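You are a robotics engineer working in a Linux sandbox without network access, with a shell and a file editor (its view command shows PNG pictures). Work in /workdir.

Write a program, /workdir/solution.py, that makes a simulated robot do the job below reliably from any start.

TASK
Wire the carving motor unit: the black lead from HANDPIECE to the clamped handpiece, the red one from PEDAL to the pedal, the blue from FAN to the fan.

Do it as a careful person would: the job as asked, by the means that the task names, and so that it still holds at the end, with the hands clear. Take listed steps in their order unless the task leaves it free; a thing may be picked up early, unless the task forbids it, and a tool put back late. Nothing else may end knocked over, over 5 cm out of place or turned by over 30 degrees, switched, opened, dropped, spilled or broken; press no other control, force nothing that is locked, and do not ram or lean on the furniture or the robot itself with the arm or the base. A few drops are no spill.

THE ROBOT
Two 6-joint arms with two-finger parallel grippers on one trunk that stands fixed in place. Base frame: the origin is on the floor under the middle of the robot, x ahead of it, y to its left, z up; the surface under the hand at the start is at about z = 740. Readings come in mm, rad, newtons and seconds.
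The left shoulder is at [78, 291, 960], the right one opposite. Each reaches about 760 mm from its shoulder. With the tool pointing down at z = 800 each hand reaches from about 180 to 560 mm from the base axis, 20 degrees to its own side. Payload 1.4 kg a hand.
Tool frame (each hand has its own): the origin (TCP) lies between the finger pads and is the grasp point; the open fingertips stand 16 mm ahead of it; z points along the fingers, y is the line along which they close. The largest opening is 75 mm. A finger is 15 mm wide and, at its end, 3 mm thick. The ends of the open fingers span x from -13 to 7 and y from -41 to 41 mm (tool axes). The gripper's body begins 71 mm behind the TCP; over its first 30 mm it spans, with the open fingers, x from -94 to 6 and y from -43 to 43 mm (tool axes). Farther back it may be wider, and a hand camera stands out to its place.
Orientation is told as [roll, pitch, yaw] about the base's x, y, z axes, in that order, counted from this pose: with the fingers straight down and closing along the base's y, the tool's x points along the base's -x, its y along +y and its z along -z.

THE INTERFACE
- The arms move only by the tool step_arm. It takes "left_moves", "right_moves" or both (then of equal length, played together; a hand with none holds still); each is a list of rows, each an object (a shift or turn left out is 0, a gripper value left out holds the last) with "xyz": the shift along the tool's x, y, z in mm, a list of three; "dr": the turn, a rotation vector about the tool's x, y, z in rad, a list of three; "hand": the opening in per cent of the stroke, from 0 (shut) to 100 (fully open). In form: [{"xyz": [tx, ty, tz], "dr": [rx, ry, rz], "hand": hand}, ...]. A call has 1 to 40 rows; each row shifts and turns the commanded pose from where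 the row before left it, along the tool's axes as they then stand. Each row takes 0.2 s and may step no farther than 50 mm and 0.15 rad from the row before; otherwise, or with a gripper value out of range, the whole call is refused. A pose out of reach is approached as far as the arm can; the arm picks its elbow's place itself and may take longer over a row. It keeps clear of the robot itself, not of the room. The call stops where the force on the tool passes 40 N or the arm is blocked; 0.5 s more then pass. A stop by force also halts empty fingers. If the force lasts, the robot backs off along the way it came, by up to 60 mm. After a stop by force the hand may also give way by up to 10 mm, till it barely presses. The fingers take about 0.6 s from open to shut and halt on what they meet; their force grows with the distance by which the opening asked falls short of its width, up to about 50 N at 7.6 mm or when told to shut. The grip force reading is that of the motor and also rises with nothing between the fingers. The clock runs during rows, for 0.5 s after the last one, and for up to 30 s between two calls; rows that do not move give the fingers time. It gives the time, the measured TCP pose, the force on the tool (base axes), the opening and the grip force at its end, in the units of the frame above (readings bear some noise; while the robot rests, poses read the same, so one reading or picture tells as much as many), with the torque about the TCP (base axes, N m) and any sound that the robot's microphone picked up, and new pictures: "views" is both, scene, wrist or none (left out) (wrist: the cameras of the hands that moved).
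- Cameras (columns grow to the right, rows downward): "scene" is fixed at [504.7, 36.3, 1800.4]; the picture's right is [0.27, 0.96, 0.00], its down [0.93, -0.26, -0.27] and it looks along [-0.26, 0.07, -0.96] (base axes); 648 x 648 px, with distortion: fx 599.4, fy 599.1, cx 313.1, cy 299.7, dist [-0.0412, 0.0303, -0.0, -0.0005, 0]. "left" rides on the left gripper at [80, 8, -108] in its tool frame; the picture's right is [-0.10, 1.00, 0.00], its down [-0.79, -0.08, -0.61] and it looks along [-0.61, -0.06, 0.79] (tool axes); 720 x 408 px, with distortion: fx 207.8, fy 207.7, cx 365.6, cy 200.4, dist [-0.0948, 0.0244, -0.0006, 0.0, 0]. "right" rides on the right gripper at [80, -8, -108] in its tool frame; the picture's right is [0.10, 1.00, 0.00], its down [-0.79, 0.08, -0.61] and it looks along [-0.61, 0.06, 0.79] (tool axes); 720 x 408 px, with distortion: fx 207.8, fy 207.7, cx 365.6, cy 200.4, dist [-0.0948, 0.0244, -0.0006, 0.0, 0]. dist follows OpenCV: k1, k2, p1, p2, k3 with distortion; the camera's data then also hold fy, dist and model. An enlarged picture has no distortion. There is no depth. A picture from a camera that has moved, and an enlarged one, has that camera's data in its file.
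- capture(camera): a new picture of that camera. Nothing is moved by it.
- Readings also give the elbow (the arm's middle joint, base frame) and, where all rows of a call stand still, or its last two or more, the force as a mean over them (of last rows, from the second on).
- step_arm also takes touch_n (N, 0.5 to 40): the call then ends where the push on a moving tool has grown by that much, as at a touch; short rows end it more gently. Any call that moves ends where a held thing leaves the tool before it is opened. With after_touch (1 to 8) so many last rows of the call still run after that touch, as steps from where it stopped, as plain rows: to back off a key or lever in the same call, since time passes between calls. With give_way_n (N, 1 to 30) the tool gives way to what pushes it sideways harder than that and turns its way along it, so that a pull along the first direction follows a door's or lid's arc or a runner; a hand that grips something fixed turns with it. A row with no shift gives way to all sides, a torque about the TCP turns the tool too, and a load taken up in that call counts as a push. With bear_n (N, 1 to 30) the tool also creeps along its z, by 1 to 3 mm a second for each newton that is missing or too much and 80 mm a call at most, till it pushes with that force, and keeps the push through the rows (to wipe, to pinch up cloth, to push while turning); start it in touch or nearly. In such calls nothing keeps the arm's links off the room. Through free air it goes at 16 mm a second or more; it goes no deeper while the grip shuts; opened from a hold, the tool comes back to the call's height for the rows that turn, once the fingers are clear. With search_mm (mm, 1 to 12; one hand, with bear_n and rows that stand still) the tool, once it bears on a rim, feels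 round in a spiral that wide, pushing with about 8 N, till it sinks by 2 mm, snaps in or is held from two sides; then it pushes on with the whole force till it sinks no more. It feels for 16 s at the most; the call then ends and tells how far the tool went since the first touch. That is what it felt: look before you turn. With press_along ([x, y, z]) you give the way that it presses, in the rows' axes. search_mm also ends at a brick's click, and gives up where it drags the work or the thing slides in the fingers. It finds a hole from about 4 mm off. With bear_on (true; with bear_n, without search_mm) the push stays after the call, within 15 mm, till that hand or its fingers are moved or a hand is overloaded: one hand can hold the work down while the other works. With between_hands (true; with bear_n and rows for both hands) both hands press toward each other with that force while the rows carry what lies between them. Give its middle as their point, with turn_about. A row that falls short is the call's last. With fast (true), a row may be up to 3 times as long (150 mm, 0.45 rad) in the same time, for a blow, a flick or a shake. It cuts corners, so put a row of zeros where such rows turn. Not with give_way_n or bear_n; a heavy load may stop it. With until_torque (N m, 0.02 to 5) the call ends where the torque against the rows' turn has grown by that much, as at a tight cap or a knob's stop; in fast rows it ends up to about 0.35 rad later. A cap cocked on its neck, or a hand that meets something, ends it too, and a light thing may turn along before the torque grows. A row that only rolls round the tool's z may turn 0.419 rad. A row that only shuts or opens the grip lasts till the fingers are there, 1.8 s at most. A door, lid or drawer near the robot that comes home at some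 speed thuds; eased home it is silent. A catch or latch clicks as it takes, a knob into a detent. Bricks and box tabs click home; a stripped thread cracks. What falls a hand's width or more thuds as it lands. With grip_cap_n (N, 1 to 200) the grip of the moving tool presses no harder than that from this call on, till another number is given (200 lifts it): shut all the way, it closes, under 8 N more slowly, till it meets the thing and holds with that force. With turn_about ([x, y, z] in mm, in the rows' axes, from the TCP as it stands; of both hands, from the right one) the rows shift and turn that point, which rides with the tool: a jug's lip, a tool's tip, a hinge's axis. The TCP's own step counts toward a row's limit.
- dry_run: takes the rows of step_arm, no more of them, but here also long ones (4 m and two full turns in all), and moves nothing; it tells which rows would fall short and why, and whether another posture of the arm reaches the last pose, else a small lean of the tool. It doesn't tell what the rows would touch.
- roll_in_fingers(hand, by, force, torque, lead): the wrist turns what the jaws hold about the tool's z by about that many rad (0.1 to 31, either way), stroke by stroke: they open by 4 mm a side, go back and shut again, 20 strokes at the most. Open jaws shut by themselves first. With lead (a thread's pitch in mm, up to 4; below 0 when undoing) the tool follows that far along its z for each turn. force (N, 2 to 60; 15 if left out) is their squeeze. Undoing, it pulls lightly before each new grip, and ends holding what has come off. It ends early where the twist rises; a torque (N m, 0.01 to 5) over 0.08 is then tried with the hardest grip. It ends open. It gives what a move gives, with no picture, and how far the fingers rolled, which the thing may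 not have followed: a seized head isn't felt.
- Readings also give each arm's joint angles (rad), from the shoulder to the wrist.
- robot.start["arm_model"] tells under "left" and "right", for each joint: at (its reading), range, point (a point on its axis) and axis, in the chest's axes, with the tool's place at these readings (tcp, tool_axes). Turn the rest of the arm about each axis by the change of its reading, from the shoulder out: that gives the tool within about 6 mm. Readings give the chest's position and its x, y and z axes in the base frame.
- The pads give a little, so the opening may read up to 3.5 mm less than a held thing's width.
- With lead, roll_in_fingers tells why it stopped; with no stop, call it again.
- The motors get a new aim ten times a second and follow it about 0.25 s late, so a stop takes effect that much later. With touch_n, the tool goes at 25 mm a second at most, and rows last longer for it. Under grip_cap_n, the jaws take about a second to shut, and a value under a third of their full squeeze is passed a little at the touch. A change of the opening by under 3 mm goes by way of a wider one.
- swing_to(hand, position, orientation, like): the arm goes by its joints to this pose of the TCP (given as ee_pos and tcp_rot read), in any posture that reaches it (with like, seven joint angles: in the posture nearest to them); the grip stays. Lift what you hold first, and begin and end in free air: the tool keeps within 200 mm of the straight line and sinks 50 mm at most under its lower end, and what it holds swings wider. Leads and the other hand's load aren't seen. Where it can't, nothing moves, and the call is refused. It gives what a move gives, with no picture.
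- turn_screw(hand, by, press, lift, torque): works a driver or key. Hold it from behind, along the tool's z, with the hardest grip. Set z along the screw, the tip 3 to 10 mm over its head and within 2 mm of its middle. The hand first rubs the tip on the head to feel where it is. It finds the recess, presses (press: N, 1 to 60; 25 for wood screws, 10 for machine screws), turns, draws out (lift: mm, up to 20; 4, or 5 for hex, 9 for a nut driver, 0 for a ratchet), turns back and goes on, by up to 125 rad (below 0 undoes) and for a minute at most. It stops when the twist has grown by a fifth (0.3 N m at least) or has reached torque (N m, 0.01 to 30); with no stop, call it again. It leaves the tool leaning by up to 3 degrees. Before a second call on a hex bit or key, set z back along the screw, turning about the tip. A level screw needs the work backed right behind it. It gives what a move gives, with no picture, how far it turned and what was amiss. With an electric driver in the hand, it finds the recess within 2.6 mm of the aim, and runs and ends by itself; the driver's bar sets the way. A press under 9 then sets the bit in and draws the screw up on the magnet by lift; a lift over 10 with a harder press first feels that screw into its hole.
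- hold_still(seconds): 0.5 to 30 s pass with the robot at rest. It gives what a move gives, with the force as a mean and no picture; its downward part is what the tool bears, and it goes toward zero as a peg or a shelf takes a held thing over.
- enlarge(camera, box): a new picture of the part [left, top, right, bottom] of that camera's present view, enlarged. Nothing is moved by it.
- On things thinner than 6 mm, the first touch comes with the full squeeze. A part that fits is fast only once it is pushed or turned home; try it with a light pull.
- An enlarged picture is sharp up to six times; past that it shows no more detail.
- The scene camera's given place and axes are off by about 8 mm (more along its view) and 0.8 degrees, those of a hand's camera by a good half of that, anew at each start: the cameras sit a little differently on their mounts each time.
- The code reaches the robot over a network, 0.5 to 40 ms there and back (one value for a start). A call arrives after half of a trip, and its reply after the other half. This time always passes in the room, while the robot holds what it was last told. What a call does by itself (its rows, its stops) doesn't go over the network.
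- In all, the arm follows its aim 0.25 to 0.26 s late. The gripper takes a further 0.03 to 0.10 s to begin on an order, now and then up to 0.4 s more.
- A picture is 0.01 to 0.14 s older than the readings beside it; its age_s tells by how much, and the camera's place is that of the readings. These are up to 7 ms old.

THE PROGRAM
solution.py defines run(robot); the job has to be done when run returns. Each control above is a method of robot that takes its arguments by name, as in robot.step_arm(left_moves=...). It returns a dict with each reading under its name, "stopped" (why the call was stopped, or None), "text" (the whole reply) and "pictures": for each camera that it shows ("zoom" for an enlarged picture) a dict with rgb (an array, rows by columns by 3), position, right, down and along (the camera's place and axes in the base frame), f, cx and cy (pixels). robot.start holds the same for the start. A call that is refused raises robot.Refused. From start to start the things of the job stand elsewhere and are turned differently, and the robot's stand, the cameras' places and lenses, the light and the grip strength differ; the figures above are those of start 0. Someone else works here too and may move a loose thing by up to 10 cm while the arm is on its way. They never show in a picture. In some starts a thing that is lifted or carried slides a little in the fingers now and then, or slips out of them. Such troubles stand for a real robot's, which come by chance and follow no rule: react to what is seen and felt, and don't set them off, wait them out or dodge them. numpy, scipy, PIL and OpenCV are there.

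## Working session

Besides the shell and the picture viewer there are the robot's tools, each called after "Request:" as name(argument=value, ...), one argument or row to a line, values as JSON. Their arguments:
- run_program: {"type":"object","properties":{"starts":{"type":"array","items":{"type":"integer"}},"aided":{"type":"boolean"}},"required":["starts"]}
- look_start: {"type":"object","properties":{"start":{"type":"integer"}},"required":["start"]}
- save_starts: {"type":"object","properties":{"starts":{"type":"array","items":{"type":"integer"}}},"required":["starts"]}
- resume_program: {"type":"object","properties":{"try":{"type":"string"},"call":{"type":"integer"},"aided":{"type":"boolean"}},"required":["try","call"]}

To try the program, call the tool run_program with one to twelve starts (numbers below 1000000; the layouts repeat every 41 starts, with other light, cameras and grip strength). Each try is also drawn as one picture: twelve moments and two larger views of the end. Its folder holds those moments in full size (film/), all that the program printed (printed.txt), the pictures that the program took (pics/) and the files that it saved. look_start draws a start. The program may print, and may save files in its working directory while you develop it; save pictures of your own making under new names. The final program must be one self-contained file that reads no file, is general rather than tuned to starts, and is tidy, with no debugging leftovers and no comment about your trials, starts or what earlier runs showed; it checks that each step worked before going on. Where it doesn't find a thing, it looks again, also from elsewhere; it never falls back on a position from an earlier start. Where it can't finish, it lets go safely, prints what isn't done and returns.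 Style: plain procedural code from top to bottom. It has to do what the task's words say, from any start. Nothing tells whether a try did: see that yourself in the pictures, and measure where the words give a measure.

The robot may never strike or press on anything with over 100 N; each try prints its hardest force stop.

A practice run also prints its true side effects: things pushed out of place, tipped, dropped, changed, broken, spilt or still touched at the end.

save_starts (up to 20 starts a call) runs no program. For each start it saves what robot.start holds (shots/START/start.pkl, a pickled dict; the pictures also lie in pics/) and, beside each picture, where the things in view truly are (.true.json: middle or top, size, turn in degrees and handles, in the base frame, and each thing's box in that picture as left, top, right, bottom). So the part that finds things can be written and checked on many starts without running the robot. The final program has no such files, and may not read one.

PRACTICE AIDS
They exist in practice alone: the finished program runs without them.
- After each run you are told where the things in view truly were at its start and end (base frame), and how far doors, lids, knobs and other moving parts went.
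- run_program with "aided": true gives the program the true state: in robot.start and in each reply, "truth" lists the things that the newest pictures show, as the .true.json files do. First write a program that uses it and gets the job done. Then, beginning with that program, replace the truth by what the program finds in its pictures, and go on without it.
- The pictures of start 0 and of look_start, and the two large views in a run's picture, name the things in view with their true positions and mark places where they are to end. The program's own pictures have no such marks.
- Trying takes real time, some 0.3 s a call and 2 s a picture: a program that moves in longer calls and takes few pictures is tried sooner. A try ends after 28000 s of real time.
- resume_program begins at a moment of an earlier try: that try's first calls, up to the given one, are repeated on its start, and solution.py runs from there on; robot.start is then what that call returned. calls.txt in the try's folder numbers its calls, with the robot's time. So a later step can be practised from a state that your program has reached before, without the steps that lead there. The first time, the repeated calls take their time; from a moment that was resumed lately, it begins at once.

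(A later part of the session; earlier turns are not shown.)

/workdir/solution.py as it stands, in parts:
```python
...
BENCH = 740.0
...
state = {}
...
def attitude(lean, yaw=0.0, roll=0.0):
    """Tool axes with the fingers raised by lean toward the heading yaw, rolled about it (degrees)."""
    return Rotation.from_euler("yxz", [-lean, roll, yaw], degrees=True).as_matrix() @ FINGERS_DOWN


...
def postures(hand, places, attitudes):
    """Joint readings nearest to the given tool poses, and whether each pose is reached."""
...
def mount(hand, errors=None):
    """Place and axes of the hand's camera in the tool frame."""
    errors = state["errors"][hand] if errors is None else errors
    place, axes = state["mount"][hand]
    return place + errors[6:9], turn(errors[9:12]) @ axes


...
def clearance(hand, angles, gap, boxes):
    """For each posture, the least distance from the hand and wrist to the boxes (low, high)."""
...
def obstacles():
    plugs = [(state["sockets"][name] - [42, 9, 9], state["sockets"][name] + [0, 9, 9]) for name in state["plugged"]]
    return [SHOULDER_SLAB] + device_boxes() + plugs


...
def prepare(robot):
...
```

```bash
cd /workdir && ls && ls src runs && cat src/a_base.py
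```

```text
exp.py
exp_head.py
exp_head2.py
lib.py
mont.py
pics
runs
shots
solution.py
src
start0
t1.py
t10.py
t2.py
t3.py
t4.py
t5.py
t6.py
t7.py
t8.py
t9.py
tmp
runs:
002_start1
003_start0
004_start0
005_start0
006_start0
007_start0
008_start0
009_start0
010_start0

src:
a_base.py
b_calib.py
dev.py
devtrace.py
x_collect.py
y_setup.py
"""Wire the carving motor unit: black to the handpiece, red to the pedal, blue to the fan.

The arms first calibrate themselves on the room's straight edges, their own fingertips and the
sockets.  Then, plug by plug: map the bench, grip a plug with the hand leaning back (after laying
it elsewhere if need be), aim it by the hand camera and press it in until it snaps.
Lengths are in mm.  The bench frame has x toward the devices and z up.
"""
import itertools

import cv2
import numpy as np
from scipy import ndimage
from scipy.optimize import least_squares
from scipy.spatial.transform import Rotation

SIDE = {"left": 1, "right": -1}
X, Y, Z = np.eye(3)
BENCH = 740.0

# The job, and the measures of its things.
LEADS = {"black": ("HANDPIECE", "handpiece"), "red": ("PEDAL", "pedal"), "blue": ("FAN", "fan")}
SOCKET_HEIGHT = {"HANDPIECE": 40.0, "PEDAL": 40.0, "FAN": 40.0, "handpiece": 45.0, "pedal": 24.0, "fan": 32.0}
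PLUG_HALF = np.array([15.0, 7.5, 7.5])
PIN = 10.0

# The robot.
JOINTS = [0, 1, 3, 4, 5, 6]
FINGERS_DOWN = np.diag([-1.0, 1.0, -1.0])
STROKE = 75.0
TIP_X, TIP_Z = 7.0, 16.0
SHOULDER_SLAB = ([-200, -420, 600], [163, 420, 850])
FRICTION_LAG = np.array([0.008, 0.015, 0.014, 0.013, 0.011, 0.011])
# Expected size of an arm's errors: joint zeros, camera place, camera turn, base turn, base place.
ERROR_SPREAD = np.r_[np.radians([1.5, 1.5, 1.5, 4, 4, 4]), [3] * 3, np.radians([0.4] * 3 + [1] * 3), [5] * 3]

state = {}


# ---------------------------------------------------------------- kinematics

def turn(vector):
    return Rotation.from_rotvec(vector).as_matrix()


def turn_vector(matrix):
    return Rotation.from_matrix(matrix).as_rotvec()


def unit(vector):
    return vector / np.linalg.norm(vector, axis=-1, keepdims=True)


def heading(yaw):
    return np.array([np.cos(np.radians(yaw)), np.sin(np.radians(yaw)), 0.0])


def attitude(lean, yaw=0.0, roll=0.0):
    """Tool axes with the fingers raised by lean toward the heading yaw, rolled about it (degrees)."""
    return Rotation.from_euler("yxz", [-lean, roll, yaw], degrees=True).as_matrix() @ FINGERS_DOWN


def chain(hand, angles, errors=None):
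    """TCP, tool axes, joint points and joint axes for rows of joint readings."""
    model = state["model"][hand]
    errors = state["errors"][hand] if errors is None else errors
    angles = np.atleast_2d(angles) + errors[:6] - model["at"]
    base = turn(errors[12:15])
    axes = np.tile(base, (len(angles), 1, 1))
    shift = np.tile(model["point"][0] - base @ model["point"][0] + errors[15:18], (len(angles), 1))
    points, directions = [], []
    for point, direction, angle in zip(model["point"], model["axis"], angles.T[:, :, None, None]):
        points.append(axes @ point + shift)
        directions.append(axes @ direction)
        cross = np.cross(np.eye(3), direction)
        axes = axes @ (np.eye(3) + np.sin(angle) * cross + (1 - np.cos(angle)) * (cross @ cross))
        shift = points[-1] - axes @ point
    return axes @ model["tcp"] + shift, axes @ model["tool"], np.stack(points, 1), np.stack(directions, 1)


def jacobian(tcp, points, directions):
    return np.concatenate([np.cross(directions, tcp[:, None] - points), directions], 2).transpose(0, 2, 1)


def postures(hand, places, attitudes):
    """Joint readings nearest to the given tool poses, and whether each pose is reached."""
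    model = state["model"][hand]
    places, attitudes = np.reshape(places, (-1, 3)), np.reshape(attitudes, (-1, 3, 3))
    low, high = (model["range"] + [0.06, -0.06]).T
    away = places - model["point"][0]
    angles = np.tile([0.0, 0.4, 2.0, 0.5, 1.57, 0.0], (len(places), 1))
    angles[:, 0] = np.arctan2(away[:, 1], away[:, 0]) * model["axis"][0][2]
    weight = np.r_[[0.01] * 3, [1.0] * 3]
    free = np.ones_like(angles)
    for _ in range(30):
        tcp, axes, points, directions = chain(hand, angles)
        miss = np.c_[places - tcp, turn_vector(attitudes @ axes.transpose(0, 2, 1))] * weight
        if np.abs(miss).max() < 1e-4:
            break
        slope = jacobian(tcp, points, directions) * weight[:, None]
        pull = np.einsum("nij,ni->nj", slope, miss)
        free = ~((angles <= low) & (pull < 0) | (angles >= high) & (pull > 0))
        slope = slope * free[:, None]
        step = np.linalg.solve(slope.transpose(0, 2, 1) @ slope + 0.003 * np.eye(6), (pull * free)[..., None])[..., 0]
        angles = np.clip(angles + step / np.maximum(1, np.abs(step).max(1, keepdims=True) / 0.4), low, high)
    return angles, np.abs(miss).max(1) < 0.005


def tool_pose(hand):
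    tcp, axes, _, _ = chain(hand, state["angles"][hand])
    return tcp[0], axes[0]


def read_pose(hand):
    reply = state["reply"]
    return np.array(reply[hand + "_ee_pos"]), Rotation.from_euler("xyz", reply[hand + "_tcp_rot"]).as_matrix() @ FINGERS_DOWN


def mount(hand, errors=None):
    """Place and axes of the hand's camera in the tool frame."""
    errors = state["errors"][hand] if errors is None else errors
    place, axes = state["mount"][hand]
    return place + errors[6:9], turn(errors[9:12]) @ axes


def camera_poses(hand, angles, errors=None):
    tcp, axes, _, _ = chain(hand, angles, errors)
    place, camera = mount(hand, errors)
    return tcp + axes @ place, axes @ camera


def tip_depth(axes, gap):
    """How far the lowest corner of the fingertips lies under the TCP."""
    return np.abs(axes[..., 2, :]) @ [TIP_X, gap / 2 + 2, TIP_Z]


# ---------------------------------------------------------------- clearance

def hand_spheres(gap):
    """Spheres (x, y, z, radius in the tool frame) that outline the fingers, gripper and camera."""
    spheres = []
    for side in (1, -1):
        rear = [(7, 3, 16), (7, 9, -8), (7, 22, -45), (7, 23, -62)]
        front = [(-7, 3, 16), (-27, 6, -8), (-45, 10, -29), (-66, 12, -45), (-92, 12, -55)]
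        for edge in (rear, front, [(-7, 3, 16), (-15, 9, -8), (-45, 22, -60)]):
            for a, b in zip(edge, edge[1:]):
                spheres += [(x, side * (gap / 2 + y), z, 0) for x, y, z in np.linspace(a, b, 4)]
        spheres += [(x, side * 37, -77, 7) for x in np.linspace(2, -84, 6)]
    spheres += [(-42, 0, z, 33) for z in (-110, -135, -165)] + [(-74, 0, -100, 20), (-74, 0, -125, 20)]
    spheres += [(x, 0, -118, 12) for x in (10, 35, 60)] + [(93, y, -118, 16) for y in (-8, 8)]
    return np.array(spheres, float)


def clearance(hand, angles, gap, boxes):
    """For each posture, the least distance from the hand and wrist to the boxes (low, high)."""
    tcp, axes, points, directions = chain(hand, angles)
    spheres = hand_spheres(gap)
    wrist = tcp + axes @ [-43.0, 0.0, -166.0]
    outward = directions[:, 4] * SIDE[hand]
    arm = [wrist + outward * 45, wrist + outward * 62, points[:, 3], points[:, 3] * 0.75 + points[:, 2] * 0.25]
    centres = np.concatenate([tcp[:, None] + spheres[:, :3] @ axes.transpose(0, 2, 1), np.stack(arm, 1)], 1)
    radii = np.r_[spheres[:, 3], 36, 34, 48, 42]
    least = np.full(len(tcp), 1000.0)
    for low, high in boxes:
        beyond = np.maximum(low - centres, centres - high)
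        distance = np.linalg.norm(np.maximum(beyond, 0), axis=2) + np.minimum(beyond.max(2), 0)
        least = np.minimum(least, (distance - radii).min(1))
    return least


def device_boxes():
    """The devices with their trays, placed by their sockets."""
    sockets = state["sockets"]
    if len(sockets) < 6:
        return []
    middle = np.mean([sockets[pair[0]] for pair in LEADS.values()], axis=0)
    shapes = [(middle, 0, 125, -115, 115, 120), (middle, 35, 90, -80, -20, 136), (middle, -11, 125, -127, 127, 8),
              (sockets["fan"], -2, 110, -40, 110, 194), (sockets["fan"], -11, 110, -52, 122, 8),
              (sockets["pedal"], 0, 135, -45, 45, 50), (sockets["pedal"], -11, 135, -57, 57, 8),
              (sockets["handpiece"], 45, 160, -20, 20, 66), (sockets["handpiece"], 18, 160, -50, 50, 12)]
    boxes = [([at[0] + near, at[1] + right, BENCH - 20], [at[0] + far, at[1] + left, BENCH + top])
             for at, near, far, right, left, top in shapes]
    return boxes + [(sockets["handpiece"] - [0, 14, 14], sockets["handpiece"] + [150, 14, 14])]


def obstacles():
    plugs = [(state["sockets"][name] - [42, 9, 9], state["sockets"][name] + [0, 9, 9]) for name in state["plugged"]]
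    return [SHOULDER_SLAB] + device_boxes() + plugs


# ---------------------------------------------------------------- motion

def note(reply):
    state["reply"] = reply
    state["sounds"] += str(reply.get("heard", ""))
    for hand in SIDE:
        state["angles"][hand] = np.array(reply[hand + "_joint angles"])[JOINTS]
    return reply


def finger_gap(hand):
    return state["reply"][hand + "_finger_gap"]


def step(hand, rows, **options):
    """One call of step_arm.  False if it ended early or fell short."""
    reply = note(state["robot"].step_arm(**{hand + "_moves": rows}, **options))
    if reply["stopped"] or "out of reach" in reply["text"]:
        state["aim"][hand] = read_pose(hand)
        state["command"][hand] = state["angles"][hand]
        state["aim_known"][hand] = "now the measured one" in reply["text"]
        return False
    return True


def command(hand, path, gap=None, rest=2, **options):
    """Command the joint postures of the path, one row each, then let the arm settle."""
    rows = []
    place, axes = state["aim"][hand]
    for goal, goal_axes in zip(*chain(hand, path, np.zeros(18))[:2]):
        spin = turn_vector(axes.T @ goal_axes)
        parts = int(max(np.linalg.norm(goal - place) / 49, np.linalg.norm(spin) / 0.148)) + 1
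        for _ in range(parts):
            rows.append({"xyz": (axes.T @ (goal - place) / parts).tolist(), "dr": (spin / parts).tolist()})
            axes = axes @ turn(spin / parts)
        place = goal
    if gap is not None:
        rows[0]["hand"] = 100 * gap / STROKE
    rows += [{}] * rest
    state["aim"][hand] = place, axes
    state["command"][hand] = path[-1]
    return all(step(hand, rows[first:first + 40], **options) for first in range(0, len(rows), 40))


def follow(hand, path, **options):
    """Go through the postures, commanding each joint ahead by the lag that its friction causes."""
    lag = state["lag"][hand]
    drift, led = np.zeros(6), []
    for before, angles in zip(np.vstack([state["angles"][hand], path]), path):
        drift = np.clip(drift + (angles - before) / 0.005, -1, 1)
        led.append(angles + drift * np.where(drift > 0, lag[0], lag[1]))
    travelled = np.abs(path[-1] - state["angles"][hand])
    arrived = command(hand, np.array(led), **options)
    if arrived and tool_pose(hand)[0][2] > BENCH + 25:
        seen = np.clip((led[-1] - state["angles"][hand]) * drift, 0, 0.05)
        for way, moved in enumerate((drift == 1, drift == -1)):
            lag[way] += 0.25 * (seen - lag[way]) * (moved & (travelled > 0.03))
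    return arrived


def line_path(hand, poses, pace):
    """Postures along straight lines through the poses, about pace apart and easing at the end."""
    places = np.array([tool_pose(hand)[0]] + [place for place, _ in poses])
    attitudes = np.array([tool_pose(hand)[1]] + [axes for _, axes in poses])
    spins = turn_vector(attitudes[1:] @ attitudes[:-1].transpose(0, 2, 1))
    lengths = np.maximum(np.linalg.norm(np.diff(places, axis=0), axis=1) / pace, np.linalg.norm(spins, axis=1) / 0.125)
    marks = np.r_[0, np.cumsum(lengths + 1e-6)]
    left = np.r_[np.arange(0.75, marks[-1], 1.0)[::-1], min(0.2, marks[-1] / 2), 0]
    along = np.interp(marks[-1] - left, marks, np.arange(len(marks)))
    leg = np.minimum(along.astype(int), len(spins) - 1)
    share = (along - leg)[:, None]
    return postures(hand, places[leg] * (1 - share) + places[leg + 1] * share, turn(spins[leg] * share) @ attitudes[leg])[0]


def move(hand, place, axes, pace=20, **options):
    return follow(hand, line_path(hand, [(place, axes)], pace), **options)


def travel(hand, place, axes, floor=BENCH + 90, pace=40, gap=None):
    """Go to a pose by the lowest clear way that crosses the bench no lower than floor."""
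    start, start_axes = tool_pose(hand)
    if np.linalg.norm(place - start) < 8 and np.linalg.norm(turn_vector(axes @ start_axes.T)) < 0.05 and gap is None:
        return True
    width = max(finger_gap(hand), gap or 0)
    best = None
    for rise, back in itertools.product((0, 30, 70, 120), (0, 40, -40, 90)):
        over = [np.r_[end[:2], max(end[2], floor + rise)] for end in (start, place)]
        poses = [(over[0], start_axes), (over[0] - back * X, start_axes), (over[1] - back * X, axes), (over[1], axes)]
        path = line_path(hand, poses + [(place, axes)], pace)
        room = clearance(hand, np.vstack([state["angles"][hand], (path[1:] + path[:-1]) / 2, path]), width, obstacles())
        spare = room.min() - min(15, room[0] - 1, room[-1] - 1)
        if best is None or spare > best[0]:
            best = spare, path
        if spare >= 0:
            break
    arrived = follow(hand, best[1], gap=gap)
    if not state["aim_known"][hand] and clearance(hand, state["angles"][hand], width, obstacles())[0] > 25:
        renew_aim(hand)
    return arrived


def renew_aim(hand):
    """Make the commanded pose known again by swinging to where the hand is."""
    reply, pose = state["reply"], read_pose(hand)
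    try:
        note(state["robot"].swing_to(hand=hand, position=reply[hand + "_ee_pos"], orientation=reply[hand + "_tcp_rot"]))
    except state["robot"].Refused:
        return
    state["aim"][hand], state["aim_known"][hand] = pose, True


def set_gap(hand, gap):
    step(hand, [{"hand": 100 * gap / STROKE}, {}, {}])
    return finger_gap(hand)


def park(hand):
    travel(hand, np.array([265.0, SIDE[hand] * 420, BENCH + 235]), attitude(5))


# ---------------------------------------------------------------- pictures

def to_pixels(picture, points):
    """Pixels of points given in the camera's axes."""
    depth = np.maximum(points[..., 2], 1e-3)
    x, y = points[..., 0] / depth, points[..., 1] / depth
    k1, k2, p1, p2, k3 = picture.get("dist", np.zeros(5))
    r2 = x * x + y * y
    gain = 1 + r2 * (k1 + r2 * (k2 + r2 * k3))
    x, y = x * gain + 2 * p1 * x * y + p2 * (r2 + 2 * x * x), y * gain + p1 * (r2 + 2 * y * y) + 2 * p2 * x * y
    return np.stack([x * picture["f"] + picture["cx"], y * picture.get("fy", picture["f"]) + picture["cy"]], -1)


def to_rays(picture, pixels):
    matrix = np.array([[picture["f"], 0, picture["cx"]], [0, picture.get("fy", picture["f"]), picture["cy"]], [0, 0, 1]])
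    flat = cv2.undistortPointsIter(np.array(pixels, float).reshape(-1, 1, 2), matrix, picture.get("dist"), None, None,
                                   (cv2.TERM_CRITERIA_COUNT, 40, 0))[:, 0]
    return unit(np.c_[flat, np.ones(len(flat))])


def shoot(hand, points=None):
    """A picture from the hand's camera: the whole view, or enlarged on the given points."""
    if points is None:
        picture = state["robot"].capture(camera=hand)["pictures"][hand]
    else:
        lens = state["lens"][hand]
        size = np.array(lens["rgb"].shape[1::-1])
        place, axes = camera_poses(hand, state["angles"][hand])
        pixels = np.clip(to_pixels(lens, (np.asarray(points) - place[0]) @ axes[0]), 0, size)
        half = size * np.clip((np.ptp(pixels, axis=0) / size).max(), 1 / 6, 0.7) / 2
        middle = np.clip((pixels.min(0) + pixels.max(0)) / 2, half, size - half)
        box = [int(edge) for edge in np.r_[middle - half, middle + half]]
        picture = state["robot"].enlarge(camera=hand, box=box)["pictures"]["zoom"]
    return dict(picture, hand=hand, angles=state["angles"][hand])


def corners(middle, half):
    return middle + np.array(list(itertools.product((-1, 1), repeat=3))) * half


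def viewpoint(picture):
    place, axes = camera_poses(picture["hand"], picture["angles"])
    return place[0], axes[0]


def grid(origin, down, rows, across, columns):
    return origin + np.asarray(rows)[:, None, None] * down + np.asarray(columns)[None, :, None] * across


def sample(picture, points, camera=None):
    """The picture's colours at a grid of points, and which of the points it shows."""
    place, axes = camera or viewpoint(picture)
    pixels = np.clip(to_pixels(picture, (points - place) @ axes), -9, 9999).astype(np.float32)
    shown = ((pixels > 0) & (pixels < np.array(picture["rgb"].shape[1::-1]) - 1)).all(-1)
    colours = cv2.remap(picture["rgb"], pixels, None, cv2.INTER_LINEAR, borderMode=cv2.BORDER_REPLICATE)
    return colours.astype(np.float32), shown
```

```bash
cd /workdir && cat src/b_calib.py src/y_setup.py src/x_collect.py src/dev.py && cat mont.py t10.py
```

```text
# ---------------------------------------------------------------- calibration

def note_edges(hand):
    """Record the straight edges in view; most run along an axis of the bench frame."""
    picture = shoot(hand)
    grey = (255 * (cv2.cvtColor(picture["rgb"], cv2.COLOR_RGB2GRAY) / 255) ** 0.7).astype(np.uint8)
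    segments = cv2.createLineSegmentDetector().detect(grey)[0]
    if segments is None:
        return
    starts, ends = segments[:, 0, :2], segments[:, 0, 2:]
    lengths = np.linalg.norm(ends - starts, axis=1)
    middles = (starts + ends) / 2 - [picture["cx"], picture["cy"]]
    on_gripper = (middles[:, 1] > -35) & (np.abs(middles[:, 0]) < 150)
    keep = ~on_gripper & (lengths > 14)
    if keep.any():
        normals = unit(np.cross(to_rays(picture, starts[keep]), to_rays(picture, ends[keep])))
        state["edges"][hand].append((picture["angles"], normals, np.hypot(0.006, 0.35 / lengths[keep])))


def note_fingertips(hand):
    """Record where the camera sees its own open fingertips, dark against the wall."""
    half = finger_gap(hand) / 2 + 1.3
    tcp, axes = tool_pose(hand)
    picture = shoot(hand, tcp + corners([TIP_X, 0, TIP_Z], [0, half + 20, 25]) @ axes.T)
    camera = mount(hand)
    for side in (1, -1):
        tip = np.array([TIP_X, side * half, TIP_Z])
        points = grid(tip, camera[1][:, 1], np.arange(-15, 15, 0.2), Y, np.arange(-15, 15, 0.2))
        grey = cv2.GaussianBlur(sample(picture, points, camera)[0].mean(2), (0, 0), 1)
        labels, _ = ndimage.label(grey < (np.percentile(grey[-5:], 5) + np.median(grey)) / 2)
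        finger = (labels == labels[-1, grey[-1].argmin()]) & (labels > 0)
        rows, columns = np.nonzero(finger)
        if len(rows) and rows.min() > 0 and finger[rows.min():rows.min() + 6].sum(1).max() < 30:
            seen = points[rows.min(), int(round(columns[rows < rows.min() + 6].mean()))]
            state["tips"][hand].append((tip, unit(seen - camera[0]) @ camera[1]))


def misfit(hand, errors, sockets, edges):
    """How badly the arm's errors and the socket places explain what this hand saw and touched."""
    parts = [errors / ERROR_SPREAD]
    angles, index, normals, directions, weights = edges
    _, axes = camera_poses(hand, angles, errors)
    parts.append(np.einsum("ni,nij,nj->n", directions, axes[index], normals) * weights)
    place, camera = mount(hand, errors)
    parts += [(unit(tip - place) - camera @ ray) / 0.002 for tip, ray in state["tips"][hand]]
    if state["sightings"][hand]:
        names, angles, rays = zip(*state["sightings"][hand])
        places, axes = camera_poses(hand, np.array(angles), errors)
        away = np.array([sockets[name] for name in names]) - places
        reach = np.linalg.norm(away, axis=1, keepdims=True)
        parts.append(((away - reach * np.einsum("nij,nj->ni", axes, rays)) / (0.3 + 0.003 * reach)).ravel())
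    for angles, gap in state["touches"][hand]:
        tcp, axes, _, _ = chain(hand, angles, errors)
        parts.append(tcp[:, 2] - tip_depth(axes, gap) - BENCH)
    return np.concatenate(parts)


def matched_edges(hand, slack):
    """Give each recorded edge the bench axis it best runs along, and a weight."""
    angles, normals, spreads = zip(*state["edges"][hand])
    index = np.repeat(np.arange(len(angles)), [len(part) for part in normals])
    normals, spread = np.vstack(normals), np.hypot(np.concatenate(spreads), slack)
    off = np.abs(np.einsum("nij,nj->ni", camera_poses(hand, np.array(angles))[1][index], normals))
    weights = 0.5 / spread / (1 + (off.min(1) / spread / 1.5) ** 2)
    return np.array(angles), index, normals, np.eye(3)[off.argmin(1)], weights


def calibrate(slacks=(0,)):
    """Fit both arms' errors and the socket places to all that was recorded."""
    names = list(state["sockets"])
    heights = [BENCH + SOCKET_HEIGHT[name] for name in names]

    def unpack(values):
        return dict(zip(SIDE, values[:36].reshape(2, 18) * ERROR_SPREAD)), dict(zip(names, values[36:].reshape(-1, 3)))

    def residuals(values, edges):
        errors, sockets = unpack(values)
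        return np.concatenate([misfit(hand, errors[hand], sockets, edges[hand]) for hand in SIDE]
                              + [(values[38::3] - heights) / 0.3])

    for slack in slacks:
        values = np.concatenate([state["errors"][hand] / ERROR_SPREAD for hand in SIDE] + list(state["sockets"].values()))
        edges = {hand: matched_edges(hand, slack) for hand in SIDE}
        fit = least_squares(residuals, values, args=(edges,), loss="soft_l1", f_scale=2, max_nfev=6)
        state["errors"], state["sockets"] = unpack(fit.x)


def prepare(robot):
    start = robot.start
    state.clear()
    state.update(robot=robot, angles={}, sounds="", sockets={}, plugged=set())
    note(start)
    chest, chest_axes = np.array(start["chest position"]), np.array(start["chest axes"])
    for hand in SIDE:
        given = {key: np.array(value, float) for key, value in start["arm_model"][hand].items()}
        model = {"at": given["at"][JOINTS], "range": given["range"][JOINTS],
                 "point": chest + given["point"][JOINTS] @ chest_axes, "axis": unit(given["axis"][JOINTS] @ chest_axes),
                 "tcp": chest + given["tcp"] @ chest_axes, "tool": turn(turn_vector((given["tool_axes"] @ chest_axes).T))}
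        lens = start["pictures"][hand]
        tcp, axes = read_pose(hand)
        camera = turn(turn_vector(axes.T @ np.array([lens["right"], lens["down"], lens["along"]]).T))
        own = dict(model=model, lens=lens, mount=((lens["position"] - tcp) @ axes, camera), errors=np.zeros(18),
                   aim=(tcp, axes), aim_known=True, command=state["angles"][hand], lag=np.tile(FRICTION_LAG, (2, 1)),
                   edges=[], tips=[], sightings=[], touches=[])
        for key, value in own.items():
            state.setdefault(key, {})[hand] = value


def run(robot):
    prepare(robot)
    unit_=[t for t in robot.start['truth'] if t['name']=='clamped handpiece'][0]['centre']
    x0,y0=unit_[0]+17,unit_[1]+210
    for hand in SIDE: park(hand)
    for hand,side in SIDE.items():
        travel(hand,np.array([330.,side*130,BENCH+240]),attitude(55),gap=STROKE); note_fingertips(hand)
        travel(hand,np.array([300.,side*80,BENCH+160]),attitude(35,-side*80),gap=20); note_edges(hand)
        for y in (30,190,350):
            travel(hand,np.array([310.,side*y,BENCH+160]),attitude(38)); note_edges(hand)
            shoot(hand,corners([480,side*y,BENCH+40],[100,150,30]))
        travel(hand,np.array([310.,side*380,BENCH+170]),attitude(22,side*65)); note_edges(hand)
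        park(hand); note_edges(hand)
    calibrate((0.08,0.05,0.03,0.015,0.005,0))
    for hand,side in SIDE.items():
        print(hand,state['errors'][hand]/np.r_[[np.pi/180]*6,1,1,1,[np.pi/180]*6,1,1,1],len(state['tips'][hand]),state['lag'][hand]*1000)
        y=y0-30+side*205
        travel(hand,np.array([x0-155.,y,BENCH+225]),attitude(0,side*5)); note_edges(hand)
        shoot(hand,corners([x0-170,y,BENCH],[110,260,0]))
        park(hand)


# ================= development harness
import pickle as _pickle, time as _time, traceback as _tb, copy as _copy, sys as _sys
np.set_printoptions(precision=1, suppress=True, linewidth=200)
_LOG = []
def _snap():
    return _copy.deepcopy({k: v for k, v in state.items() if k not in ('robot', 'lens', 'reply')})
class _Rec:
    def __init__(s, r): s.r = r; s.start = r.start; s.Refused = r.Refused; s.n = 0; s.truth = r.start.get('truth')
    def __getattr__(s, name):
        def f(**k):
            r = getattr(s.r, name)(**k); s.n += 1
            if r.get('pictures') and 'truth' in r: s.truth = r['truth']
            _LOG.append(dict(kind='call', n=s.n, name=name, args=k, reply={a: b for a, b in r.items() if a != 'pictures'}, command=_copy.deepcopy(state.get('command')), errors=_copy.deepcopy(state.get('errors')), stack=[x.name for x in _tb.extract_stack()[-8:-1]]))
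            extra = [l for l in r['text'].split('\n') if not l.startswith(('time', 'left_', 'right_', 'chest', 'left joints', 'right joints'))]
            if extra and name not in ('enlarge', 'capture'): print('   #%d' % s.n, r.get('time'), [e[:170] for e in extra])
            return r
        return f
_shoot = shoot
def shoot(hand, points=None):
    p = _shoot(hand, points)
    d = dict(p); d['rgb'] = cv2.imencode('.png', p['rgb'])[1]
    _LOG.append(dict(kind='pic', n=state['robot'].n, by=_sys._getframe(1).f_code.co_name, pic=d, points=points, truth=state['robot'].truth, gap=finger_gap(hand), errors=_copy.deepcopy(state['errors']), sockets=_copy.deepcopy(state['sockets']), plugged=set(state['plugged'])))
    return p
def _short(v):
    if isinstance(v, np.ndarray):
        if v.shape == (3, 3): return 'att' + str(Rotation.from_matrix(v @ FINGERS_DOWN).as_euler('yxz', degrees=True).round())
        return str(v) if v.size < 8 else 'arr'
    if isinstance(v, dict): return 'pic' if 'rgb' in v else '{' + ','.join('%s:%s' % (k, _short(x)) for k, x in v.items()) + '}'
    if isinstance(v, (list, tuple)): return '(' + ', '.join(_short(x) for x in v) + ')'
    if isinstance(v, (float, np.floating)): return '%.2f' % v
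    return str(v)
def _trace(name):
    f = globals()[name]
    def g(*a, **k):
        r = f(*a, **k)
        print('#%d t=%.0f %s(%s) -> %s' % (state['robot'].n, state['reply']['time'], name, ', '.join(x for x in a if isinstance(x, str)), _short(r)[:700]))
        if name in _AFTER: _AFTER[name](r, *a, **k)
        return r
    globals()[name] = g
_AFTER = {}
exec(open('/workdir/src/devtrace.py').read())
_run = run
def run(robot):
    t = _time.time(); c = _time.process_time()
    try: _run(_Rec(robot))
    except Exception: print(_tb.format_exc())
    print('real %.0f s, cpu %.0f s, pics %d' % (_time.time() - t, _time.process_time() - c, sum(e['kind'] == 'pic' for e in _LOG)))
    _pickle.dump(dict(start=robot.start, log=_LOG, state=_snap()), open('log.pkl', 'wb'))
import sys
from PIL import Image, ImageDraw
def mont(out,files,cols=2,scale=1.0):
    ims=[Image.open(f).convert('RGB') for f in files]
    ims=[i.resize((int(i.width*scale),int(i.height*scale)),Image.LANCZOS) if scale!=1 else i for i in ims]
    w=max(i.width for i in ims)
    rows=[ims[k:k+cols] for k in range(0,len(ims),cols)]
    H=sum(max(i.height for i in r) for r in rows)
    M=Image.new('RGB',(w*min(cols,len(ims)),H));y=0;n=0
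    d=ImageDraw.Draw(M)
    for r in rows:
        for k,i in enumerate(r):
            M.paste(i,(k*w,y)); d.text((k*w+3,y+3),files[n].replace('runs/','').replace('/pics',''),fill=(255,255,0)); n+=1
        y+=max(i.height for i in r)
    M.save(out)
if __name__=='__main__':
    mont('/workdir/tmp/m.png',sys.argv[3:],int(sys.argv[1]),float(sys.argv[2]))
import pickle,types,time
exec(open('solution.py').read())
prepare(types.SimpleNamespace(start=pickle.load(open('shots/17/start.pkl','rb'))))
state['sockets']={k:np.array(v)-[50,0,0] for k,v in dict(pedal=(449,-240,763.),handpiece=(425,-100,785.),PEDAL=(458.5,32,780),HANDPIECE=(458.5,110,780),FAN=(458.5,188,780),fan=(474,335,772.)).items()}
for hand,side in SIDE.items():
  for p,a in [([330.,side*130,BENCH+240],attitude(55)),([300.,side*80,BENCH+160],attitude(35,-side*80))]+[([310.,side*y,BENCH+160],attitude(38)) for y in (30,190,300,350)]+[([310.,side*380,BENCH+170],attitude(22,side*65)),([265.0, SIDE[hand] * 420, BENCH + 235],attitude(5))]+[([x,side*y,BENCH+225],attitude(0,side*5)) for x in (316,466) for y in (20,390)]:
    q,ok=postures(hand,p,a);print(hand,p,np.array2string(q,precision=2),ok,clearance(hand,q,30,obstacles()))
```

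```bash
cd /workdir && ls shots/0 shots/0/pics && python -c "
import json,glob
for s in range(20):
    seen={}
    for f in glob.glob('shots/%d/pics/*.true.json'%s):
        d=json.load(open(f))
        L=d if isinstance(d,list) else d.get('things',d)
        for t in L: seen[t['name']]=t
    if s==0:
        for t in seen.values(): print(t)
    print(s,len(seen),[n for n in seen if 'plug' not in n])
"
```

```text
shots/0:
pics
start.pkl

shots/0/pics:
000_left.json
000_left.png
000_left.true.json
000_right.json
000_right.png
000_right.true.json
000_scene.json
000_scene.png
000_scene.true.json
{'name': 'red lead', 'centre': [308.0, -14.0, 743.0], 'corners': [[289.0, -220.0, 747.0], [289.0, -220.0, 747.0], [327.0, 192.0, 747.0], [327.0, 192.0, 747.0]], 'top_z': 747.0, 'box': [183, 120, 392, 147]}
{'name': 'red plug', 'centre': [287.0, -243.0, 747.0], 'size': [15.0, 15.0, 50.0], 'yaw': 16.0, 'tilt': 90, 'foot_top_z': [740.0, 755.0], 'box': [163, 142, 186, 153]}
{'name': 'blue lead', 'centre': [368.0, 225.0, 743.0], 'corners': [[317.0, 426.0, 747.0], [419.0, 24.0, 748.0], [419.0, 24.0, 748.0], [317.0, 426.0, 747.0]], 'top_z': 748.0, 'box': [319, 87, 534, 182]}
{'name': 'blue plug', 'centre': [425.0, 2.0, 748.0], 'size': [15.0, 15.0, 50.0], 'yaw': -75.0, 'tilt': 90, 'foot_top_z': [740.0, 755.0], 'box': [300, 179, 319, 191]}
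{'name': 'black lead', 'centre': [406.0, -18.0, 743.0], 'corners': [[396.0, -225.0, 747.0], [396.0, -225.0, 747.0], [419.0, 189.0, 747.0], [419.0, 189.0, 747.0]], 'top_z': 747.0, 'box': [213, 166, 396, 191]}
{'name': 'black plug', 'centre': [395.0, -248.0, 747.0], 'size': [15.0, 15.0, 50.0], 'yaw': 79.0, 'tilt': 90, 'foot_top_z': [740.0, 755.0], 'box': [195, 186, 213, 196]}
{'name': 'carving motor unit', 'centre': [521.0, 110.0, 800.0], 'size': [230.0, 125.0, 120.0], 'yaw': -90.0, 'tilt': 0, 'foot_top_z': [740.0, 860.0], 'box': [321, 182, 427, 267]}
{'name': 'clamped handpiece', 'centre': [504.0, -100.0, 772.0], 'size': [75.0, 159.0, 65.0], 'yaw': -90.0, 'tilt': 0, 'foot_top_z': [740.0, 805.0], 'box': [254, 198, 292, 234]}
{'name': 'dust fan', 'centre': [529.0, 370.0, 837.0], 'size': [150.0, 110.0, 194.0], 'yaw': -90.0, 'tilt': 0, 'foot_top_z': [740.0, 934.0], 'box': [448, 172, 596, 289]}
{'name': 'speed pedal', 'centre': [516.0, -240.0, 765.0], 'size': [90.0, 135.0, 50.0], 'yaw': -90.0, 'tilt': 0, 'foot_top_z': [740.0, 790.0], 'box': [196, 206, 260, 250]}
0 10 ['red lead', 'blue lead', 'black lead', 'carving motor unit', 'clamped handpiece', 'dust fan', 'speed pedal']
1 13 ['red lead', 'blue lead', 'black lead', 'gold ball burr', 'blue taper burr', 'collet spindle', 'burr block', 'ribbed lock ring', 'nose tip', 'clamped handpiece']
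2 10 ['red lead', 'blue lead', 'black lead', 'carving motor unit', 'clamped handpiece', 'speed pedal', 'dust fan']
3 13 ['red lead', 'blue lead', 'black lead', 'gold ball burr', 'ribbed lock ring', 'blue taper burr', 'burr block', 'collet spindle', 'nose tip', 'drive coupling']
4 13 ['red lead', 'blue lead', 'black lead', 'gold ball burr', 'blue taper burr', 'ribbed lock ring', 'collet spindle', 'burr block', 'nose tip', 'drive coupling']
5 10 ['red lead', 'blue lead', 'black lead', 'carving motor unit', 'clamped handpiece', 'dust fan', 'speed pedal']
6 10 ['red lead', 'blue lead', 'black lead', 'clamped handpiece', 'carving motor unit', 'speed pedal', 'dust fan']
7 10 ['red lead', 'blue lead', 'black lead', 'clamped handpiece', 'carving motor unit', 'speed pedal', 'dust fan']
8 13 ['red lead', 'blue lead', 'black lead', 'gold ball burr', 'blue taper burr', 'collet spindle', 'burr block', 'ribbed lock ring', 'clamped handpiece', 'nose tip']
9 10 ['red lead', 'blue lead', 'black lead', 'carving motor unit', 'clamped handpiece', 'dust fan', 'speed pedal']
10 13 ['red lead', 'blue lead', 'black lead', 'ribbed lock ring', 'gold ball burr', 'blue taper burr', 'collet spindle', 'nose tip', 'burr block', 'drive coupling']
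11 13 ['red lead', 'blue lead', 'black lead', 'gold ball burr', 'dust fan', 'blue taper burr', 'speed pedal', 'burr block', 'clamped handpiece', 'collet spindle']
12 9 ['red lead', 'blue lead', 'black lead', 'lantern post', 'pierced panel', 'post block']
13 10 ['red lead', 'blue lead', 'black lead', 'carving motor unit', 'clamped handpiece', 'dust fan', 'speed pedal']
14 9 ['red lead', 'blue lead', 'black lead', 'lantern post', 'pierced panel', 'post block']
15 10 ['red lead', 'blue lead', 'black lead', 'carving motor unit', 'dust fan', 'clamped handpiece', 'speed pedal']
16 10 ['red lead', 'blue lead', 'black lead', 'lantern post', 'pierced panel', 'ribbed lock ring', 'gold ball burr']
17 10 ['red lead', 'blue lead', 'black lead', 'clamped handpiece', 'speed pedal', 'carving motor unit', 'dust fan']
18 10 ['red lead', 'blue lead', 'black lead', 'clamped handpiece', 'carving motor unit', 'speed pedal', 'dust fan']
19 10 ['red lead', 'blue lead', 'black lead', 'carving motor unit', 'clamped handpiece', 'speed pedal', 'dust fan']
```

View /workdir/start0/pics/000_scene.png

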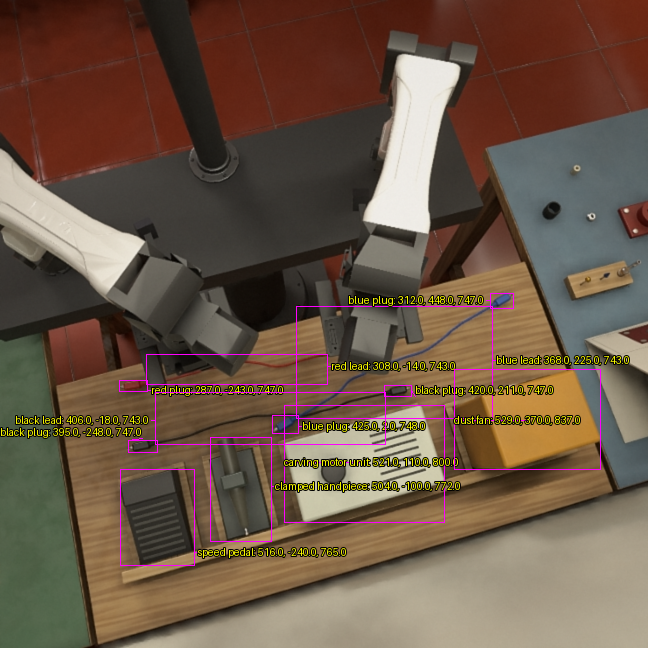

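```bash
cd /workdir && cat > t11.py <<'E'
import json,glob,pickle
out={}
for s in range(20):
    seen={}
    for f in glob.glob('shots/%d/pics/*.true.json'%s):
        d=json.load(open(f))
        L=d if isinstance(d,list) else d.get('things',d)
        for t in L: seen[(t['name'],tuple(t['centre']))]=t
    x0=y0=None
    for (n,c),t in seen.items():
        if n=='clamped handpiece': x0,y0=c[0]+17,c[1]+210
    bb=[c for (n,c) in seen if n=='burr block']
    pl=sorted([(n.split()[0],int(c[1]),int(c[0]),int(c[2]),int(t['yaw'])) for (n,c),t in seen.items() if 'plug' in n])
    print(s,x0,y0,bb,' '.join('%s(%d,%d,%d|%d)'%(p[0][:3],p[2],p[1],p[3]-740,p[4]) for p in pl))
E
python t11.py
```

```text
0 521.0 110.0 [] bla(395,-248,7|79) bla(420,211,7|97) blu(425,2,8|-75) blu(312,448,7|104) red(287,-243,7|16) red(330,215,7|-1)
1 521.0 -40.0 [(325.0, 485.0, 750.0)] bla(296,-180,7|-77) bla(414,263,7|-90) blu(361,-246,7|-105) blu(348,211,7|-39) red(389,-358,7|16) red(429,100,7|-1)
2 571.0 160.0 [] bla(377,-81,7|-62) bla(381,359,7|-100) blu(422,-45,7|116) blu(437,415,7|101) red(332,-170,7|-110) red(392,277,7|-79)
3 None None [(375.0, 635.0, 750.0)] bla(454,-248,7|88) bla(395,208,7|91) blu(367,-59,7|119) blu(360,401,7|104) red(432,-326,7|76) red(394,132,7|89)
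4 None None [(375.0, 485.0, 750.0)] bla(351,-188,7|39) bla(334,272,7|95) blu(471,-167,7|120) blu(455,292,7|105) red(382,-388,7|21) red(386,71,7|4)
5 521.0 10.0 [] bla(295,-284,7|75) bla(279,175,7|-160) blu(360,-126,8|-89) blu(310,332,7|152) red(398,-437,7|16) red(297,-6,11|168)
6 521.0 -40.0 [] bla(283,-367,7|35) bla(298,92,7|91) blu(413,-150,8|-69) blu(290,292,7|70) red(417,-376,7|129) red(363,81,7|113)
7 522.0 60.0 [] bla(310,-164,7|85) bla(347,294,7|-86) blu(408,-61,7|109) blu(313,388,7|-69) red(401,-336,7|82) red(417,123,7|58)
8 521.0 10.0 [(325.0, 535.0, 750.0)] bla(421,-272,7|58) bla(378,181,8|-77) blu(384,-151,7|116) blu(428,294,7|-102) red(356,-282,7|-168) red(411,157,9|2)
9 571.0 110.0 [] bla(365,-249,7|39) bla(344,210,7|95) blu(454,19,7|115) blu(481,478,7|100) red(463,-296,7|30) red(393,158,7|13)
10 None None [(425.0, 485.0, 750.0)] bla(507,-262,8|-62) bla(391,178,7|-47) blu(498,-204,7|-172) blu(493,256,7|93) red(477,-424,7|-98) red(435,32,7|45)
11 521.0 -40.0 [(325.0, 485.0, 750.0)] bla(359,-330,7|88) bla(293,125,7|116) blu(376,-219,7|88) blu(332,238,7|-86) red(415,-384,7|13) red(317,62,8|-69)
12 None None [] bla(469,-153,8|-76) bla(418,302,7|-43) blu(419,29,8|-107) blu(531,475,7|85) red(440,-263,7|-3) red(509,192,7|60)
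13 521.0 110.0 [] bla(374,-248,7|6) bla(406,208,7|14) blu(364,-15,7|39) blu(382,444,7|97) red(354,-313,7|-70) red(413,138,8|-99)
14 None None [] bla(392,1,7|30) bla(418,459,7|-102) blu(479,-12,7|-106) blu(380,436,7|-31) red(512,-145,7|81) red(434,307,7|90)
15 522.0 110.0 [] bla(289,-172,7|-86) bla(422,263,7|-135) blu(411,21,8|-83) blu(348,474,7|-41) red(348,-265,7|-44) red(432,186,7|20)
16 None None [] bla(429,-96,7|-82) bla(469,359,7|-80) blu(473,-9,8|-71) blu(398,442,7|82) red(383,-200,7|80) red(477,249,7|86)
17 471.0 110.0 [] bla(358,-258,7|-60) bla(279,195,8|-79) blu(266,-8,7|-124) blu(333,447,7|77) red(271,-325,7|77) red(376,122,7|85)
18 571.0 110.0 [] bla(453,-130,7|28) bla(403,317,13|139) blu(403,-88,7|12) blu(393,371,8|97) red(393,-327,7|-48) red(385,132,7|-56)
19 471.0 110.0 [] bla(259,-234,7|59) bla(290,224,7|90) blu(304,-101,7|-138) blu(387,350,7|99) red(372,-219,7|53) red(322,238,7|-83)
```

```bash
cd /workdir && cat > t10.py <<'E'
import pickle,types,time
exec(open('solution.py').read())
prepare(types.SimpleNamespace(start=pickle.load(open('shots/17/start.pkl','rb'))))
print(np.array2string(state['model']['left']['range'].T,precision=2))
hand,side='left',1
for lean in (10,15,20):
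  for x0 in (471,621):
    for y in (20,200,390):
      cam=np.array([x0-272-330*np.tan(np.radians(lean-6)),y,BENCH+320]); a=attitude(lean,5)
      p=cam-a@mount(hand)[0]
      q,ok=postures(hand,p,a);print(lean,x0,p,np.array2string(q,precision=2),ok,clearance(hand,q,30,obstacles()))
E
python t10.py
```

```text
[[-2.58 -1.54  0.03 -1.54  0.03 -2.06]
 [ 3.02  2.06  3.05  1.54  3.11  2.06]]
10 471 [274.2  21.2 966.4] [[0.88 0.31 1.5  1.23 1.71 0.96]] [ True] [145.]
10 471 [274.2 201.2 966.4] [[ 0.4  -0.13  1.99  1.13  1.65  0.48]] [ True] [145.]
10 471 [274.2 391.2 966.4] [[-0.38 -0.14  2.    1.12  1.52 -0.29]] [ True] [145.]
10 621 [424.2  21.2 966.4] [[0.63 0.83 0.69 1.48 1.68 0.71]] [False] [244.8]
10 621 [424.2 201.2 966.4] [[0.25 0.42 1.36 1.2  1.63 0.33]] [ True] [246.7]
10 621 [424.2 391.2 966.4] [[-0.24  0.41  1.37  1.19  1.54 -0.15]] [ True] [246.7]
15 471 [252.7  21.9 975.3] [[0.97 0.21 1.59 1.21 1.8  1.04]] [ True] [137.8]
15 471 [252.7 201.9 975.3] [[ 0.47 -0.28  2.07  1.13  1.71  0.54]] [ True] [137.8]
15 471 [252.7 391.9 975.3] [[-0.45 -0.3   2.08  1.11  1.48 -0.35]] [ True] [137.8]
15 621 [402.7  21.9 975.3] [[0.68 0.65 0.96 1.34 1.75 0.75]] [ True] [230.]
15 621 [402.7 201.9 975.3] [[0.28 0.25 1.55 1.1  1.66 0.36]] [ True] [230.]
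15 621 [402.7 391.9 975.3] [[-0.26  0.24  1.56  1.08  1.53 -0.17]] [ True] [230.]
20 471 [229.7  22.5 984.9] [[1.07 0.14 1.64 1.22 1.89 1.13]] [ True] [133.7]
20 471 [229.7 202.5 984.9] [[ 0.57 -0.42  2.13  1.16  1.78  0.63]] [ True] [133.7]
20 471 [229.7 392.5 984.9] [[-0.53 -0.45  2.15  1.13  1.42 -0.42]] [ True] [133.7]
20 621 [379.7  22.5 984.9] [[0.74 0.49 1.17 1.23 1.83 0.8 ]] [ True] [215.6]
20 621 [379.7 202.5 984.9] [[0.31 0.09 1.71 1.02 1.7  0.38]] [ True] [215.6]
20 621 [379.7 392.5 984.9] [[-0.29  0.08  1.72  1.    1.5  -0.19]] [ True] [215.6]
```

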